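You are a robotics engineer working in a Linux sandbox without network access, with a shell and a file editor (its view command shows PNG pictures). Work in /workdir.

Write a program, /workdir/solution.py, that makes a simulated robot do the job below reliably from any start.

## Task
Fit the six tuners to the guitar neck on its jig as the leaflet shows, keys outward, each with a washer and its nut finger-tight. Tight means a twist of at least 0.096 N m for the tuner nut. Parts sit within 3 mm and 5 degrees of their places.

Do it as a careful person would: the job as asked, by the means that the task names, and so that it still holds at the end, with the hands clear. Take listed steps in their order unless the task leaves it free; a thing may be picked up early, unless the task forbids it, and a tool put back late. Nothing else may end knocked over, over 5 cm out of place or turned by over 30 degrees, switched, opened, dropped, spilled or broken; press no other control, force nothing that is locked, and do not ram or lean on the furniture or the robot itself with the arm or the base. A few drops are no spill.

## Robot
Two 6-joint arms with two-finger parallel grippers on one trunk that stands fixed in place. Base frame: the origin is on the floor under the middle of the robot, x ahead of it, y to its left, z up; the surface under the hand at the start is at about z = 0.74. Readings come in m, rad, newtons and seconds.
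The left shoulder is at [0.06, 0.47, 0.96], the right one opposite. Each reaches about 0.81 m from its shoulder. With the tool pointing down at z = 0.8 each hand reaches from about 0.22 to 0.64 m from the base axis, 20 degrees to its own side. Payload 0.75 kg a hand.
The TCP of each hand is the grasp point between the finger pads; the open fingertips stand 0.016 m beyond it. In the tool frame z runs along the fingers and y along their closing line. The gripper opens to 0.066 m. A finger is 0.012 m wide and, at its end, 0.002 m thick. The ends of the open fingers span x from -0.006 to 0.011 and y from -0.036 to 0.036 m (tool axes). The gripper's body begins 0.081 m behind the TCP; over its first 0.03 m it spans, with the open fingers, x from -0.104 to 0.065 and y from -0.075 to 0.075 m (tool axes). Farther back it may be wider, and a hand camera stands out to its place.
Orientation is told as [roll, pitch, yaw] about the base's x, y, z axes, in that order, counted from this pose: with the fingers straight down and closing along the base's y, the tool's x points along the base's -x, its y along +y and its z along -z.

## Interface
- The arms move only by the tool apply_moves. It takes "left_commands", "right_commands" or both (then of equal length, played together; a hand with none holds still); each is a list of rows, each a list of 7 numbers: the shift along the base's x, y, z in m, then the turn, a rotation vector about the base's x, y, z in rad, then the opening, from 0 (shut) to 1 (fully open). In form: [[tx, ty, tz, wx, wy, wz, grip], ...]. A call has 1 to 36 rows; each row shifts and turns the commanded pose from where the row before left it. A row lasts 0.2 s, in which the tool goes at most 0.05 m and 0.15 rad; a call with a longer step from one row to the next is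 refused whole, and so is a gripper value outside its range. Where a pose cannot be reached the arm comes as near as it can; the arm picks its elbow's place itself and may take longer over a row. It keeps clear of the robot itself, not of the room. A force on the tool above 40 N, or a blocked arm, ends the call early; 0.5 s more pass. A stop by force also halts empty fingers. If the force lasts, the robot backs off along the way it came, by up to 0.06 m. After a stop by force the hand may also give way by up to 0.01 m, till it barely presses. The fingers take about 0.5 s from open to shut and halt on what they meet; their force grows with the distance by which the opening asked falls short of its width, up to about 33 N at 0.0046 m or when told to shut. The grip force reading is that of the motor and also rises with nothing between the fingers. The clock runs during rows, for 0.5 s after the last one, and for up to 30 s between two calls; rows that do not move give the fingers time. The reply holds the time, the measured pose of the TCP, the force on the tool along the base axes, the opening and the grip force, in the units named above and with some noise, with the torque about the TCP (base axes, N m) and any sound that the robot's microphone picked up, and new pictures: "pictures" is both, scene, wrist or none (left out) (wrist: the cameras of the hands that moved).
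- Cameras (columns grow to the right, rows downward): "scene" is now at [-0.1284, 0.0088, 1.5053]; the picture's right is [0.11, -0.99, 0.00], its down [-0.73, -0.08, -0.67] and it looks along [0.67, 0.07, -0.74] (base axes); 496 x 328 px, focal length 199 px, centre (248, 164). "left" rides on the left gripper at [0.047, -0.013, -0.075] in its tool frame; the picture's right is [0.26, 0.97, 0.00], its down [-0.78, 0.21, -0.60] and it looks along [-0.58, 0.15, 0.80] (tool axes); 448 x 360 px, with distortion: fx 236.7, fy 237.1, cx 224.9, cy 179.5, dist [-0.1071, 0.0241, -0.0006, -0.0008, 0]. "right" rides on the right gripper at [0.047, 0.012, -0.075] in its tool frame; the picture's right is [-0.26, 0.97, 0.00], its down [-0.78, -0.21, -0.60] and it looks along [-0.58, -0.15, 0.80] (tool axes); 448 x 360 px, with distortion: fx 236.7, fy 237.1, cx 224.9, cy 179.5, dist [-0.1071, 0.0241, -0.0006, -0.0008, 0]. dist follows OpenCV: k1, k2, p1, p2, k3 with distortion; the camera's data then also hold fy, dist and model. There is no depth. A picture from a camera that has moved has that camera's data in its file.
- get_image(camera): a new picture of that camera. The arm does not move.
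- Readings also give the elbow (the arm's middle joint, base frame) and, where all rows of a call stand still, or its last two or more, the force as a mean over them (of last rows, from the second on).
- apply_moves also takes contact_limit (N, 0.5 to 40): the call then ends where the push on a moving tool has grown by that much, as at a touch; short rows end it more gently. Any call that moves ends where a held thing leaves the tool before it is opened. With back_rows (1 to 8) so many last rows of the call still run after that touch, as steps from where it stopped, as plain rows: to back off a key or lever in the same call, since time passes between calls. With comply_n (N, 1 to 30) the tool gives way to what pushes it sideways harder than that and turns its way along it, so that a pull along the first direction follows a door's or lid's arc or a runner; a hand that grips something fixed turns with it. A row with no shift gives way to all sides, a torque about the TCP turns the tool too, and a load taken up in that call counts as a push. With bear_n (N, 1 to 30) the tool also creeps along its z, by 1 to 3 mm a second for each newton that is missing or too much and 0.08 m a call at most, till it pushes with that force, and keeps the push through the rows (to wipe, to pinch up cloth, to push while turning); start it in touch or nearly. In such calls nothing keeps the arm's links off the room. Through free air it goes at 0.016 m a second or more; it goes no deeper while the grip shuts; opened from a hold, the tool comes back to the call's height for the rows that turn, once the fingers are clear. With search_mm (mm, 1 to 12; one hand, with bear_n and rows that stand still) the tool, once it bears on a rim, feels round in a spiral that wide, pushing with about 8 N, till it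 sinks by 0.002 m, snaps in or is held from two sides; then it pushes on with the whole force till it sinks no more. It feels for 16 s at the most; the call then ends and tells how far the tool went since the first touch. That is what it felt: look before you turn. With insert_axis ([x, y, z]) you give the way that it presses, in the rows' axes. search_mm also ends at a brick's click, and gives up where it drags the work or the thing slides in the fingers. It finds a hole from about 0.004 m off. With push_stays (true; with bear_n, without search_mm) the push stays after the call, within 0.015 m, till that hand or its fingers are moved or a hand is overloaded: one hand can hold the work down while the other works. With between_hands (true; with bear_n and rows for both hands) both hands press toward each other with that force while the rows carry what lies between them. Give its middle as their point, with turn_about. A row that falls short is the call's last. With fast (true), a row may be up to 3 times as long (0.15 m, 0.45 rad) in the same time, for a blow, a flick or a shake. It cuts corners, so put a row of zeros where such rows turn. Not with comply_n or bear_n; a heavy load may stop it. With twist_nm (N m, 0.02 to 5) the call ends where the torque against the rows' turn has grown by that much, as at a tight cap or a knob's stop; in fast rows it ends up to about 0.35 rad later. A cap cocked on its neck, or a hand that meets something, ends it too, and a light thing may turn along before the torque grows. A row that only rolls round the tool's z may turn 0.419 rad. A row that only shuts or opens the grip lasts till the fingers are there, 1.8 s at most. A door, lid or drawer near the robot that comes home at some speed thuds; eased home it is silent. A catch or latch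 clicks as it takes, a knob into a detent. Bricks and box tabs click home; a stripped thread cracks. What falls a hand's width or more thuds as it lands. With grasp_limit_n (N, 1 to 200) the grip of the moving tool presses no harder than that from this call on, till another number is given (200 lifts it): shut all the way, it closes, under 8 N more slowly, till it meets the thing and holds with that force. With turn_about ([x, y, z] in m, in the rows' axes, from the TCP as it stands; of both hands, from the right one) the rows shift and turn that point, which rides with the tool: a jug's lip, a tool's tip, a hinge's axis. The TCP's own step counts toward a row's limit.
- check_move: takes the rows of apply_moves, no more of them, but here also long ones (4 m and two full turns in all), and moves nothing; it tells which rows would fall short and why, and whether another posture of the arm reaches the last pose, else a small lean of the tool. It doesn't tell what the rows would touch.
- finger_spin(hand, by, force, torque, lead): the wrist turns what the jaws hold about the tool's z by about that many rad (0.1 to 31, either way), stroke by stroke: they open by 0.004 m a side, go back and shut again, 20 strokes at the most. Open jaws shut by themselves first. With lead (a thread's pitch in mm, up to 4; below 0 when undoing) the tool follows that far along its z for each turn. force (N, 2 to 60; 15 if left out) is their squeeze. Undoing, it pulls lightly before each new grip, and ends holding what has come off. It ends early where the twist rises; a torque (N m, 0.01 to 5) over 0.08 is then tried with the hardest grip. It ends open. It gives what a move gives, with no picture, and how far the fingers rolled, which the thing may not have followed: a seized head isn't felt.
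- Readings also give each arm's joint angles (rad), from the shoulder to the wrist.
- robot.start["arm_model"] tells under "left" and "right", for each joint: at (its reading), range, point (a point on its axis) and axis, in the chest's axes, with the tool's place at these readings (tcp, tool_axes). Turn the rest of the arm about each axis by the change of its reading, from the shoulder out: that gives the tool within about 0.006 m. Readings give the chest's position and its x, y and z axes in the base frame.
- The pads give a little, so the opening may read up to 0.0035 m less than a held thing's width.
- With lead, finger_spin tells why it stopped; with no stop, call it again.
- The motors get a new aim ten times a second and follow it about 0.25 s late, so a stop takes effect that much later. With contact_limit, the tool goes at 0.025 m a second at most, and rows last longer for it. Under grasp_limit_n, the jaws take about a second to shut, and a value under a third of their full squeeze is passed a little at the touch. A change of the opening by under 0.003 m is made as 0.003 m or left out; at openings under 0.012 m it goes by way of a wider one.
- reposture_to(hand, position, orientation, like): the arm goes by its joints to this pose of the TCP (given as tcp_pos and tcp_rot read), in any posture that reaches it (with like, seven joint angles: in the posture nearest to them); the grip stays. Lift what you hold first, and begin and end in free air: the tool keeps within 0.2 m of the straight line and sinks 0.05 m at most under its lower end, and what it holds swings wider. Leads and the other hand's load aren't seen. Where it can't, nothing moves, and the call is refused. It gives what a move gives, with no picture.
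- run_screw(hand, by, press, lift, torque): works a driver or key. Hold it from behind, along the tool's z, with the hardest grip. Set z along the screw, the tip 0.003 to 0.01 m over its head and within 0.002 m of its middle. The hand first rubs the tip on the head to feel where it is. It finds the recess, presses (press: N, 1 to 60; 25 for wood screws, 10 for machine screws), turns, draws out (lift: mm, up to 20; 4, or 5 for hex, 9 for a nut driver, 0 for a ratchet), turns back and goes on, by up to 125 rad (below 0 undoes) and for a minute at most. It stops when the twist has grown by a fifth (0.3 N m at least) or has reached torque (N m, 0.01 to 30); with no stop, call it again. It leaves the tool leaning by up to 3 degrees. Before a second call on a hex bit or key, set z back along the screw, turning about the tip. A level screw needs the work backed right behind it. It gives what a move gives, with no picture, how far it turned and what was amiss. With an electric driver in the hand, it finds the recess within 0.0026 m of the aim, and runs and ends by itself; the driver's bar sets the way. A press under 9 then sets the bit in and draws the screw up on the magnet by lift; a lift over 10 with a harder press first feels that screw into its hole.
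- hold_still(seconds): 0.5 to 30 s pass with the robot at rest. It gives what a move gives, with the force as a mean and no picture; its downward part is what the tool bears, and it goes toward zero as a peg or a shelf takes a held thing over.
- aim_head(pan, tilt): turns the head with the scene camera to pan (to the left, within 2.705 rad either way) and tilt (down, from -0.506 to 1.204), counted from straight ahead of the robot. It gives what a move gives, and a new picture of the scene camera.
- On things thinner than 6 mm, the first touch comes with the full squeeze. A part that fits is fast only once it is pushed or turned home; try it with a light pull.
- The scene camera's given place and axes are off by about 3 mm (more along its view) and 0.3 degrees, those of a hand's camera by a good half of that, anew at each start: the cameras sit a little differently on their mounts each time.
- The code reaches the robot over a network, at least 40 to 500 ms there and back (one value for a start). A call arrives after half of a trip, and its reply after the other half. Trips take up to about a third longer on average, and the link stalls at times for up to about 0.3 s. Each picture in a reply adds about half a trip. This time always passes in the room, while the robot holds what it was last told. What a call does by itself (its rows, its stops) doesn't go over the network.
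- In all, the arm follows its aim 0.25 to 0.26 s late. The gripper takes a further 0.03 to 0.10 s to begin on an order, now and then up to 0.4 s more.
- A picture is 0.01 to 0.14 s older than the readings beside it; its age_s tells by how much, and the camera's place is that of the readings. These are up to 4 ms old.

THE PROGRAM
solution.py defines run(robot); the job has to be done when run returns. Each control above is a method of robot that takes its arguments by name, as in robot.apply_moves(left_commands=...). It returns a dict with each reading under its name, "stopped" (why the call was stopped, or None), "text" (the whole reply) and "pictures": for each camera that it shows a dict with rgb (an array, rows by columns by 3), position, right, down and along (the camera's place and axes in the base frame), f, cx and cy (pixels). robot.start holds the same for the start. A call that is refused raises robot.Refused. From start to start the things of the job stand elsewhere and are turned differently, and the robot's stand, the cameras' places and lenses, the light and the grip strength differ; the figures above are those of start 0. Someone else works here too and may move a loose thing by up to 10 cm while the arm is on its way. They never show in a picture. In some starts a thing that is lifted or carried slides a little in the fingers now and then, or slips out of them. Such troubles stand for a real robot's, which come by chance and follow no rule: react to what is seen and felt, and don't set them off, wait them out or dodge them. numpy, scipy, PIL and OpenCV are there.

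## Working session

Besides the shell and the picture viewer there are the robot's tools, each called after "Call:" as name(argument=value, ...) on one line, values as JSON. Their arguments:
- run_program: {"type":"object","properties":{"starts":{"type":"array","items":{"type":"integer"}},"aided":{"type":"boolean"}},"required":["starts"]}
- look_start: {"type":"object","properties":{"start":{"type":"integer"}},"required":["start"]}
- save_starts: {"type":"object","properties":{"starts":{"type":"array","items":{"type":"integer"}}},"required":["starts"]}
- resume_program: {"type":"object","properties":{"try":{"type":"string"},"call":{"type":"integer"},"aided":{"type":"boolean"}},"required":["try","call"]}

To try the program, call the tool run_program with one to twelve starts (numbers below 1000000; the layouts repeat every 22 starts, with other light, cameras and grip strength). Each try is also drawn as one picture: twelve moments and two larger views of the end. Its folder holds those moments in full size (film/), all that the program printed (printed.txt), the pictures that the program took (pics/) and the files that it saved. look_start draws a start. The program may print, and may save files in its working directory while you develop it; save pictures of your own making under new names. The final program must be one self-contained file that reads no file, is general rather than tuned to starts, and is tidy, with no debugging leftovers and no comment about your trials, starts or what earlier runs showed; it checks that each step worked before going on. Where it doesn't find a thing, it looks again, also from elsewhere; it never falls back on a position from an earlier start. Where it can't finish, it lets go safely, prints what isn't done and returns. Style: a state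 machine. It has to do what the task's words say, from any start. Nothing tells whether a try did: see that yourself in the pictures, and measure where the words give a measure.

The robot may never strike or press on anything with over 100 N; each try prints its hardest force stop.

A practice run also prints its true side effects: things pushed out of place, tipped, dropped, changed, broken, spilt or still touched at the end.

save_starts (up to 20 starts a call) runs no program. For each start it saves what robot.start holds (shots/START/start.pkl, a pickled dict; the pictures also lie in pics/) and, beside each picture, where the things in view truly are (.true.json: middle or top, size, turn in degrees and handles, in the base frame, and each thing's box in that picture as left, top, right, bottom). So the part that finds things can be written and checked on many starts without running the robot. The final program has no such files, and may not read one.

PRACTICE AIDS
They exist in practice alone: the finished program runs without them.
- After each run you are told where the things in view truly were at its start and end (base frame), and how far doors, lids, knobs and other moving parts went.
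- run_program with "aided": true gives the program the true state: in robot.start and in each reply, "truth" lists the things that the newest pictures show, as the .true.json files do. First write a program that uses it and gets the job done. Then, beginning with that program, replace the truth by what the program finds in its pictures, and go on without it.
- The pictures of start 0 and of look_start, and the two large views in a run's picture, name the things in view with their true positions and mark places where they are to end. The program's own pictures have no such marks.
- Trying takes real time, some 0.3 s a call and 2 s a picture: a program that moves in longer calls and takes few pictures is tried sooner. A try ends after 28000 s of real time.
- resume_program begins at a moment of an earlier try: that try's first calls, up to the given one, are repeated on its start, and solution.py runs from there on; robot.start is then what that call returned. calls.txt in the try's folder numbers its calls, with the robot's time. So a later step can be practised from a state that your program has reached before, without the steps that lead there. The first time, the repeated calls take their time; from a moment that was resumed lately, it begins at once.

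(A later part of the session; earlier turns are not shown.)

```bash
cd /workdir/dev; ls; wc -l src/*; cat b.sh
```

```text
a1.py
a10.py
a11.py
a12.py
a2.py
a3.py
a4.py
a5.py
a6.py
a7.py
a8.py
a9.py
arm0.py
b.sh
b1.py
c1.py
c10.py
c11.py
c12.py
c13.py
c14.py
c15.py
c16.py
c2.py
c3.py
c4.py
c5.py
c6.py
c7.py
c8.py
c9.py
checks.pkl
d1.py
d10.py
d11.py
d12.py
d2.py
d3.py
d4.py
d5.py
d6.py
d7.py
d8.py
d9.py
devtail.py
e1.py
e2.py
e3.py
e4.py
e5.py
e6.py
e7.py
e8.py
e9.py
ed.py
f.sh
f1.py
f2.py
f3.py
f4.py
f5.py
g1.py
geo.py
h1.py
inhand.pkl
k1.pkl
k1.py
k2.pkl
k2.py
k3.py
kin.py
lay.pkl
lay.py
lg.py
main.py
main2.py
main3.py
mainT.py
mont.py
mv.py
n1.py
n2.py
n3.py
n4.py
off.py
p.sh
p1.py
par.py
plot.py
poses.pkl
pre.py
pre2.py
q.sh
r1.py
r2.py
r3.py
rep.py
s1.py
s2.py
s3.py
slides.py
src
src_051
src_052
t1.py
t2.py
ts.py
u1.py
u2.py
vis0.py
w1.py
w10.py
w11.py
w12.py
w13.py
w14.py
w15.py
w1v.py
w2.py
w3.py
w4.py
w5.py
w6.py
w7.py
w8.py
w9.py
wa.py
x1.py
x1a.py
x1b.py
x1c.py
x1d.py
x1e.py
x2.py
x2a.py
x2b.py
x2c.py
x2d.py
x2e.py
x2f.py
x3.py
x3a.py
xlib.py
z1.py
z2.py
  166 src/00_base.py
   53 src/05_gripper.py
  257 src/10_hand.py
  188 src/20_view.py
  102 src/30_fingers_plate.py
  110 src/40_tuner.py
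   29 src/45_neck.py
   94 src/50_board.py
   49 src/60_room.py
  208 src/70_job.py
  263 src/71_tuners.py
  120 src/72_neck.py
  174 src/74_rings.py
  120 src/76_nuts.py
   11 src/80_recover.py
    0 src/90_run.py
 1944 total
#!/bin/bash
# ./b.sh [-r run call]... files...
cd /workdir/dev; R="import base64"
while [ "$1" = "-r" ]; do R="$R
"$(python3 -c "
import base64;print('RESUMES.append((%d,base64.b64decode(%r)))'%($3,base64.b64encode(open('/workdir/runs/$2/ck/$3.pkl','rb').read()).decode()))"); shift 3; done
(cat src/*.py devtail.py; echo "$R"; cat "$@") > ../solution.py; python3 -m py_compile ../solution.py
```

```bash
cd /workdir/dev; cat src/00_base.py src/05_gripper.py src/10_hand.py
```

```text
"""Fit six tuners, washers and nuts to a guitar neck on its jig."""

from collections import Counter

import cv2
import numpy as np
from scipy.ndimage import map_coordinates
from scipy.optimize import least_squares, linear_sum_assignment
from scipy.spatial import ConvexHull
from scipy.spatial.transform import Rotation

MM = 0.001
DEG = np.pi / 180
UP = np.array([0.0, 0.0, 1.0])
TABLE = 0.74


class Trouble(Exception):
    """A step could not be carried out."""


class Lost(Trouble):
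    """The part is no longer between the fingers."""


# ---------------------------------------------------------------- geometry

def norm(v, axis=None):
    return np.linalg.norm(v, axis=axis)


def unit(v):
    return v / np.maximum(np.linalg.norm(v, axis=-1, keepdims=True), 1e-12)


def wrap(angle, period=2 * np.pi):
    return (angle + period / 2) % period - period / 2


def rot_z(a):
    c, s = np.cos(a), np.sin(a)
    return np.array([[c, -s, 0], [s, c, 0], [0, 0, 1.0]])


def rot_y(a):
    c, s = np.cos(a), np.sin(a)
    return np.array([[c, 0, s], [0, 1.0, 0], [-s, 0, c]])


def rot(vector):
    return cv2.Rodrigues(np.asarray(vector, float))[0]


def rotvec(matrix):
    return Rotation.from_matrix(matrix).as_rotvec()


def frame(R=np.eye(3), p=(0, 0, 0)):
    T = np.eye(4)
    T[:3, :3], T[:3, 3] = R, p
    return T


def flat(p, yaw=0.0):
    return frame(rot_z(yaw), p)


def inverse(T):
    return frame(T[:3, :3].T, -T[:3, :3].T @ T[:3, 3])


def place(T, points):
    return np.asarray(points, float) @ T[:3, :3].T + T[:3, 3]


def moved(T, shift):
    T = T.copy()
    T[..., :3, 3] += shift
    return T


def raised(T, height):
    return moved(T, UP * height)


def turned(T, R, about):
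    return frame(R @ T[:3, :3], about + R @ (T[:3, 3] - about))


def yaw_of(T):
    return np.arctan2(T[1, 0], T[0, 0])


def heading(T):
    """A tool pose's yaw, whatever its lean."""
    return np.arctan2(-T[0, 1], T[1, 1])


def tilt_of(T):
    return np.arccos(np.clip(T[2, 2], -1, 1))


def angle_between(A, B):
    return norm(rotvec(A[:3, :3] @ B[:3, :3].T))


def between(start, goal, step=0.02):
    """Poses along the straight line from start to goal, the start left out."""
    shift, turn = goal[:3, 3] - start[:3, 3], rotvec(goal[:3, :3] @ start[:3, :3].T)
    count = int(max(norm(shift) / step, norm(turn) / 0.1) + 0.99)
    return [frame(rot(turn * k) @ start[:3, :3], start[:3, 3] + shift * k) for k in np.arange(1, count + 1) / max(count, 1)]


def attitude(yaw, lean):
    """Tool axes; a positive lean turns the hand camera towards looking straight down."""
    return rot_z(yaw) @ rot_y(np.pi + lean)


def tool_at(point, R, held=(0, 0, 0)):
    """The tool pose with axes R that puts the tool-frame point `held` at `point`."""
    return frame(R, np.asarray(point) - R @ np.asarray(held, float))


def rectangle(x0, x1, y0, y1):
    return np.array([[x0, y0], [x1, y0], [x1, y1], [x0, y1]])


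def circle(centre, radius, count):
    """Points, tangents and outward normals round a level circle."""
    angles = np.arange(count) * 2 * np.pi / count
    normals = np.c_[np.cos(angles), np.sin(angles), np.zeros(count)]
    return np.asarray(centre) + normals * radius, np.cross(UP, normals), normals


def polygon(corners, z, spacing, trim=0.12):
    """Points, tangents and outward normals along an anticlockwise polygon at the level z."""
    corners = np.c_[np.asarray(corners, float), np.full(len(corners), z)]
    points, tangents = [], []
    for a, b in zip(corners, np.roll(corners, -1, 0)):
        ks = np.linspace(trim, 1 - trim, max(int(norm(b - a) / spacing), 2))[:, None]
        points.append(a + (b - a) * ks)
        tangents.append(np.tile(unit(b - a), (len(ks), 1)))
    tangents = np.vstack(tangents)
    return np.vstack(points), tangents, np.cross(tangents, UP)


def joined(parts):
    return [np.vstack(column) for column in zip(*parts)]


def prism(corners, z0, z1):
    return np.array([[x, y, z] for x, y in np.asarray(corners)[:, :2] for z in (z0, z1)])


def cylinder(radius, z0, z1):
    return prism(circle((0, 0, 0), radius, 12)[0], z0, z1)


def lattice(xs, ys, zs):
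    return np.stack(np.meshgrid(xs, ys, zs, indexing="ij"), -1).reshape(-1, 3)


def steps(low, high, step):
    return np.linspace(low, high, int(np.ceil((high - low) / step)) + 1)


# ---------------------------------------------------------------- the gripper's shape (tool frame)

TIP_X, TIP_Z = (-0.0025, 0.0094), 0.0152
PAD = np.array([0.0034, 0, 0.0092])
FULL_OPENING, FULL_GRIP = 0.066, 200
HAND_BODY = [prism(rectangle(-0.035, 0.035, -0.080, 0.080), -0.2, -0.060),
             prism(rectangle(0.030, 0.067, -0.040, 0.040), -0.105, -0.075),
             prism(rectangle(-0.110, -0.030, -0.040, 0.040), -0.145, -0.092)]


def tips_at(point, yaw, lean):
    """The tool pose with the pads either side of the upright through the point, and the fingers' lowest corner level with it."""
    return tool_at(point + UP * 0.006 * (np.cos(lean) + abs(np.sin(lean))), attitude(yaw, lean), PAD)


def tips_on(point, yaw, lean):
    """The tool pose with the lowest half millimetre of the fingertips either side of the point."""
    inset = min(0.0006 / max(abs(np.tan(lean)), 1e-3), 0.006) * (-1 if lean < 0 else 1)
    return tool_at(point + rot_z(yaw)[:, 0] * inset, attitude(yaw, lean), [TIP_X[int(lean < 0)], 0, TIP_Z])


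def finger_hull(side, opening):
    half = opening / 2
    corners = []
    for back, low, high, thick in ((0, 0, 0, 0.003), (0.02, -0.0072, 0.0035, 0.0115), (0.045, -0.0165, 0.011, 0.024),
                                   (0.066, -0.0245, 0.019, 0.045)):
        corners += [[x, side * (half + y), TIP_Z - back]
                    for x in (TIP_X[0] + low, TIP_X[1] + high) for y in (0.109 * back, thick)]
    return np.array(corners)


class Shape:
    """The gripper at one opening, as convex solids."""

    def __init__(self, opening):
        solids = [finger_hull(-1, opening), finger_hull(1, opening), *HAND_BODY]
        self.corners = np.vstack(solids)
        self.faces = [np.unique(ConvexHull(solid).equations.round(6), axis=0) for solid in solids]

    def lowest(self, T):
        return place(T, self.corners)[:, 2].min()

    def clearance(self, T, points):
        """The least gap to the table and to the given points; negative where they overlap."""
        local = place(inverse(T), points)
        local = local[(np.abs(local - [-0.02, 0, -0.09]) < [0.105, 0.095, 0.125]).all(1)]
        gaps = [(local @ faces[:, :3].T + faces[:, 3]).max(1).min(initial=0.015) for faces in self.faces]
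        return min(self.lowest(T) - TABLE, *gaps)


OPEN_HAND = Shape(FULL_OPENING)


# ---------------------------------------------------------------- arms

UPPER_ARM, FOREARM, WRIST_TO_TCP = 0.30594, 0.300, 0.1997
CREEP = 0.07
STIFFNESS = np.array([43, 265, 227, 10.4, 37.1, 10.4])
STAND_FRONT, STAND_TOP = 0.167, 0.824
LEAFLET_SIZE, LEAFLET_SLOPE = (0.21, 0.265), 0.45
CLEAR_LEVEL = TABLE + 0.075


class Hand:
    """One arm: its kinematics, its calibration and moves that allow for joint friction.

    `joints` are the angles as the motors read them; poses are true ones, with the calibration
    applied. `slack` is how far each joint's aim is ahead of the joint.
    """

    def __init__(self, robot, name):
        self.robot, self.name = robot, name
        start = robot.start
        self.shoulder = np.add(start["arm_model"][name]["point"][1], start["chest position"])
        self.offsets, self.shift, self.tip = np.zeros(6), np.zeros(3), np.zeros(3)
        self.slack = np.zeros(6)
        self.grip = 1.0
        self.leaflet = None
        self.note(start)
        self.given_mount = inverse(self.forward(self.joints)) @ camera_pose(start["pictures"][name])
        self.mount = self.given_mount

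    def forward(self, q):
        upper = rot_z(q[0]) @ rot_y(q[1])
        fore = upper @ rot_y(q[2])
        R = fore @ rot_z(q[3]) @ rot_y(q[4]) @ rot_z(q[5])
        return frame(R, self.shoulder + UPPER_ARM * upper[:, 2] + FOREARM * fore[:, 2] + WRIST_TO_TCP * R[:, 2])

    def backward(self, T):
        """The joint angles for a pose, or for each of a stack of poses."""
        x, y, z = np.moveaxis(T[..., :3, 3] - WRIST_TO_TCP * T[..., :3, 2] - self.shoulder, -1, 0)
        elbow = np.arccos(np.clip((x * x + y * y + z * z - UPPER_ARM ** 2 - FOREARM ** 2) / (2 * UPPER_ARM * FOREARM), -1, 1))
        waist = np.arctan2(y, x)
        lift = np.arctan2(np.hypot(x, y), z) - np.arctan2(FOREARM * np.sin(elbow), UPPER_ARM + FOREARM * np.cos(elbow))
        fore = Rotation.from_euler("ZY", np.stack([waist, lift + elbow], -1).reshape(-1, 2)).inv().as_matrix()
        M = fore.reshape(T[..., :3, :3].shape) @ T[..., :3, :3]
        return np.stack([waist, lift, elbow, np.arctan2(M[..., 1, 2], M[..., 0, 2]), np.arccos(np.clip(M[..., 2, 2], -1, 1)),
                         np.arctan2(M[..., 2, 1], -M[..., 2, 0])], -1)

    def jacobian(self, q):
        upper = rot_z(q[0]) @ rot_y(q[1])
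        fore = upper @ rot_y(q[2])
        T = self.forward(q)
        elbow = self.shoulder + UPPER_ARM * upper[:, 2]
        wrist = elbow + FOREARM * fore[:, 2]
        axes = np.array([UP, upper[:, 1], upper[:, 1], fore[:, 2], (fore @ rot_z(q[3]))[:, 1], T[:3, 2]])
        arms = T[:3, 3] - np.array([self.shoulder, self.shoulder, elbow, wrist, wrist, wrist])
        return np.vstack([np.cross(axes, arms).T, axes.T])

    def pose_at(self, q):
        return moved(self.forward(q + self.offsets), self.shift) @ flat(self.tip)

    def joints_for(self, T):
        return self.backward(moved(T @ flat(-self.tip), -self.shift)) - self.offsets

    @property
    def pose(self):
        return self.pose_at(self.joints)

    def margin(self, T):
        """How far (roughly in rad) a pose, or each of a stack, lies inside the arm's range."""
        waist, lift, elbow, twist, bend, roll = np.moveaxis(self.joints_for(T), -1, 0)
        span = UPPER_ARM * np.sin(lift) + FOREARM * np.sin(lift + elbow)
        return np.min([elbow - 0.42, (1.4 - lift) * 2, (span - 0.2) * 8, 2.95 - np.abs(roll), 1.9 - np.abs(twist),
                       bend - 0.24, 2.05 - bend, 1.0 - waist * np.sign(self.shoulder[1])], axis=0)

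    def friction(self, q):
        return np.array([6.3, 6.0 + 9.5 * np.sin(max(q[1], 0)), 8.3, 2.2, 2.2, 5.2]) * 0.001

    def aim_for(self, q, slack):
        """The commanded pose that holds the joints at q against gravity."""
        span = UPPER_ARM * np.sin(q[1]) + FOREARM * np.sin(q[1] + q[2])
        return self.forward(q + slack + [0, -0.045 * span, 0, 0, 0, 0])

    def note(self, reply):
        R = Rotation.from_euler("xyz", reply[self.name + "_tcp_rot"]).as_matrix() @ rot_y(np.pi)
        self.joints = self.backward(frame(R, reply[self.name + "_tcp_pos"]))
        self.opening = reply[self.name + "_opening"]
        self.reply = reply
        return reply

    def send(self, rows, **options):
        rows = np.array(rows, float)
        rows[:, :6] = np.diff(np.round(np.cumsum(rows[:, :6], 0), 4), axis=0, prepend=0)
        for first in range(0, len(rows), 36):
            chunk = rows[first:first + 36].tolist()
            reply = self.note(self.robot.apply_moves(**{self.name + "_commands": chunk}, **options))
            if reply["stopped"]:
                self.slack = np.zeros(6)
                if "left the tool" in reply["stopped"]:
                    raise Lost("a part slipped out of the fingers")
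                if "torque grew" not in reply["stopped"]:
                    raise Trouble("the hand met something")
                break
        return reply

    def rows_through(self, poses, pace=1.0, since=None):
        """Rows that take the tool through the poses, with each joint's friction taken up ahead.

        While something holds the tool back, the rows must go on from the pose last asked for, `since`.
        """
        q, rows = self.joints if since is None else self.joints_for(since), []
        aim = self.aim_for(q, self.slack)
        for T in poses:
            target = self.joints_for(T)
            limit = self.friction(target) * 0.9
            self.slack = np.clip(self.slack + 6 * (target - q), -limit, limit)
            new = self.aim_for(target, self.slack)
            shift, turn = new[:3, 3] - aim[:3, 3], rotvec(new[:3, :3] @ aim[:3, :3].T)
            parts = int(max(norm(shift) / (0.045 * pace), norm(turn) / (0.145 * pace))) + 1
            rows += [[*shift / parts, *turn / parts, self.grip]] * parts
            q, aim = target, new
        return rows

    def follow(self, poses, pace=1.0, since=None, **options):
        return self.send(self.rows_through(poses, pace, since), **options)

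    def go(self, goal, step=0.02, **options):
        """Go to the goal in a straight line."""
        return self.follow(between(self.pose, goal, step) or [goal], **options)

    def allows(self, T):
        """Whether the robot would let the tool go from here to the pose."""
        aim, new = self.aim_for(self.joints, self.slack), self.aim_for(self.joints_for(T), 0)
        row = [*(new - aim)[:3, 3], *rotvec(new[:3, :3] @ aim[:3, :3].T), self.grip]
        return "short" not in self.robot.check_move(**{self.name + "_commands": [np.round(row, 4).tolist()]})["text"]

    def swing(self, start, goal):
        """Poses from start to goal: the wrist goes straight and the hand's joints turn evenly."""
        a, b = self.joints_for(start), self.joints_for(goal)
        wrists = [T[:3, 3] - WRIST_TO_TCP * T[:3, 2] for T in (start, goal)]
        count = int(max(norm(goal[:3, 3] - start[:3, 3]) / 0.035, (norm((b - a)[3:]) + abs(b[0] - a[0])) / 0.125)) + 1
        poses = []
        for k in np.arange(1, count + 1) / count:
            T = self.pose_at(a + (b - a) * k)
            T[:3, 3] = wrists[0] + (wrists[1] - wrists[0]) * k + WRIST_TO_TCP * T[:3, 2]
            T[2, 3] = start[2, 3] + (goal[2, 3] - start[2, 3]) * k
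            poses.append(T)
        return poses

    def keep_off(self, T, height):
        """The pose lifted over the height and over the robot's stand, and drawn back from the leaflet."""
        T = raised(T, max(height - OPEN_HAND.lowest(T), 0))
        if self.leaflet is not None:
            x, y, z = place(inverse(self.leaflet) @ T, OPEN_HAND.corners).T
            depth = (x - LEAFLET_SLOPE * z + 0.02)[(np.abs(y) < LEAFLET_SIZE[0] + 0.03) & (z < LEAFLET_SIZE[1] + 0.03)]
            T = moved(T, -self.leaflet[:3, 0] * depth.max(initial=0))
        x, _, z = place(T, OPEN_HAND.corners).T
        return raised(T, (STAND_TOP + 0.02 - z[x < STAND_FRONT + 0.02]).max(initial=0))

    def travel(self, goal, height=CLEAR_LEVEL, **options):
        """Rise until the gripper is over the height, cross over and come down on the goal."""
        here = self.pose
        top, over = self.keep_off(here, height), self.keep_off(goal, height)
        poses = between(here, top) + [self.keep_off(T, height) for T in self.swing(top, over)] + between(over, goal, 0.012)
        return self.follow(poses, **options)

    def point_jacobian(self, held):
        J = self.jacobian(self.joints)
        return J[:3] + np.cross(J[3:].T, self.pose[:3, :3] @ held).T

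    def give(self, held):
        """The matrix that turns a force on the tool-frame point into how far the soft joints let it yield."""
        J = self.point_jacobian(held)
        return J / STIFFNESS @ J.T

    def nudge(self, shift, held=(0, 0, 0), **options):
        """One small straight step, sized so that the tool-frame point `held` moves by `shift` in spite of friction."""
        q, to_point = self.joints, self.point_jacobian(held)
        to_joints, limit = np.linalg.inv(self.jacobian(q))[:, :3], self.friction(q) * 0.92

        def motion(step):
            lead = self.slack + to_joints @ step
            return lead - np.clip(lead, -limit, limit) * (1 - CREEP)

        step = np.array(shift, float)
        for _ in range(80):
            step += 0.6 * (shift - to_point @ motion(step))
        step = np.round(step * min(1, 0.03 / max(norm(step), 1e-9)), 4)
        lead, expected = self.slack + to_joints @ step, motion(step)
        reply = self.send([[*step, 0, 0, 0, self.grip]], **options)
        if not reply["stopped"]:
            self.slack = np.clip(lead - 0.65 * expected - 0.35 * (self.joints - q), -limit, limit)
        return reply

    def lead(self, shift, held, way):
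        """Aim so far beyond the tool-frame point, on top of what friction takes when it goes its way."""
        q, to_joints = self.joints, np.linalg.inv(self.jacobian(self.joints))[:, :3]
        friction = self.friction(q) * 0.92 * np.clip(to_joints @ way * 10, -1, 1)
        step = np.round(shift + self.point_jacobian(held) @ (friction - self.slack), 4)
        parts = int(norm(step) / 0.012) + 1
        self.send([[*step / parts, 0, 0, 0, self.grip]] * parts)
        self.slack = self.slack + to_joints @ step - (self.joints - q)

    def press(self, force, held, way):
        """Going its way, the tool-frame point is to push on what it meets with about this force."""
        self.lead(self.give(held) @ force, held, way)

    def touch_down(self, goal, held, beyond):
        """Sink over the goal until the tool-frame point will go no lower, or is so far beyond it; gives the height left."""
        stalls = 0
        for _ in range(25):
            error = self.error(goal, held)
            if stalls == 2 or error[2] > beyond:
                break
            self.lead(np.r_[0.6 * error[:2], -0.003 - 0.002 * stalls], held, -UP)
            stalls = stalls + 1 if self.error(goal, held)[2] - error[2] < MM else 0
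        trace("    down", _, -self.error(goal, held) * 1e3, stalls)
        return -self.error(goal, held)[2]

    def ease(self):
        """Stop pushing."""
        self.lead(np.zeros(3), PAD, np.zeros(3))

    def error(self, goal, held):
        return place(goal, held) - place(self.pose, held)

    def settle(self, goal, held=(0, 0, 0), across=0.4 * MM, height=0.8 * MM, angle=0.7 * DEG, tries=14):
        """Bring the tool-frame point `held` to where the goal pose has it."""
        for _ in range(3):
            if angle_between(goal, self.pose) > angle:
                self.go(goal)
        for _ in range(tries):
            e = self.error(goal, held)
            if norm(e[:2]) < across and abs(e[2]) < height:
                return True
            if abs(e[2]) < height / 2:
                e[2] = 0
            self.nudge(e * 0.9, held)
        return False

    def straddle(self, goal, width, tolerance):
        """Settle with the jaws narrowed round a part. Moving them shakes the joints, so the place is checked after that."""
        for k in range(8):
            self.settle(goal, PAD, across=0.5 * MM, height=0.7 * MM, angle=1.5 * DEG if k == 0 else np.pi, tries=8)
            self.set_opening(width + (0.0045, 0.008)[k % 2])
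            if (np.abs(self.error(goal, PAD) @ rot_z(heading(goal))) < tolerance).all():
                break

    def set_opening(self, width, **options):
        self.grip = float(np.clip(width / FULL_OPENING, 0, 1))
        return self.send([[0, 0, 0, 0, 0, 0, self.grip]], **options)

    def look(self):
        """A picture from the hand camera, with the camera's calibrated pose."""
        picture = self.robot.get_image(camera=self.name)["pictures"][self.name]
        self.joints = self.backward(camera_pose(picture) @ inverse(self.given_mount))
        return View(picture, self)
```

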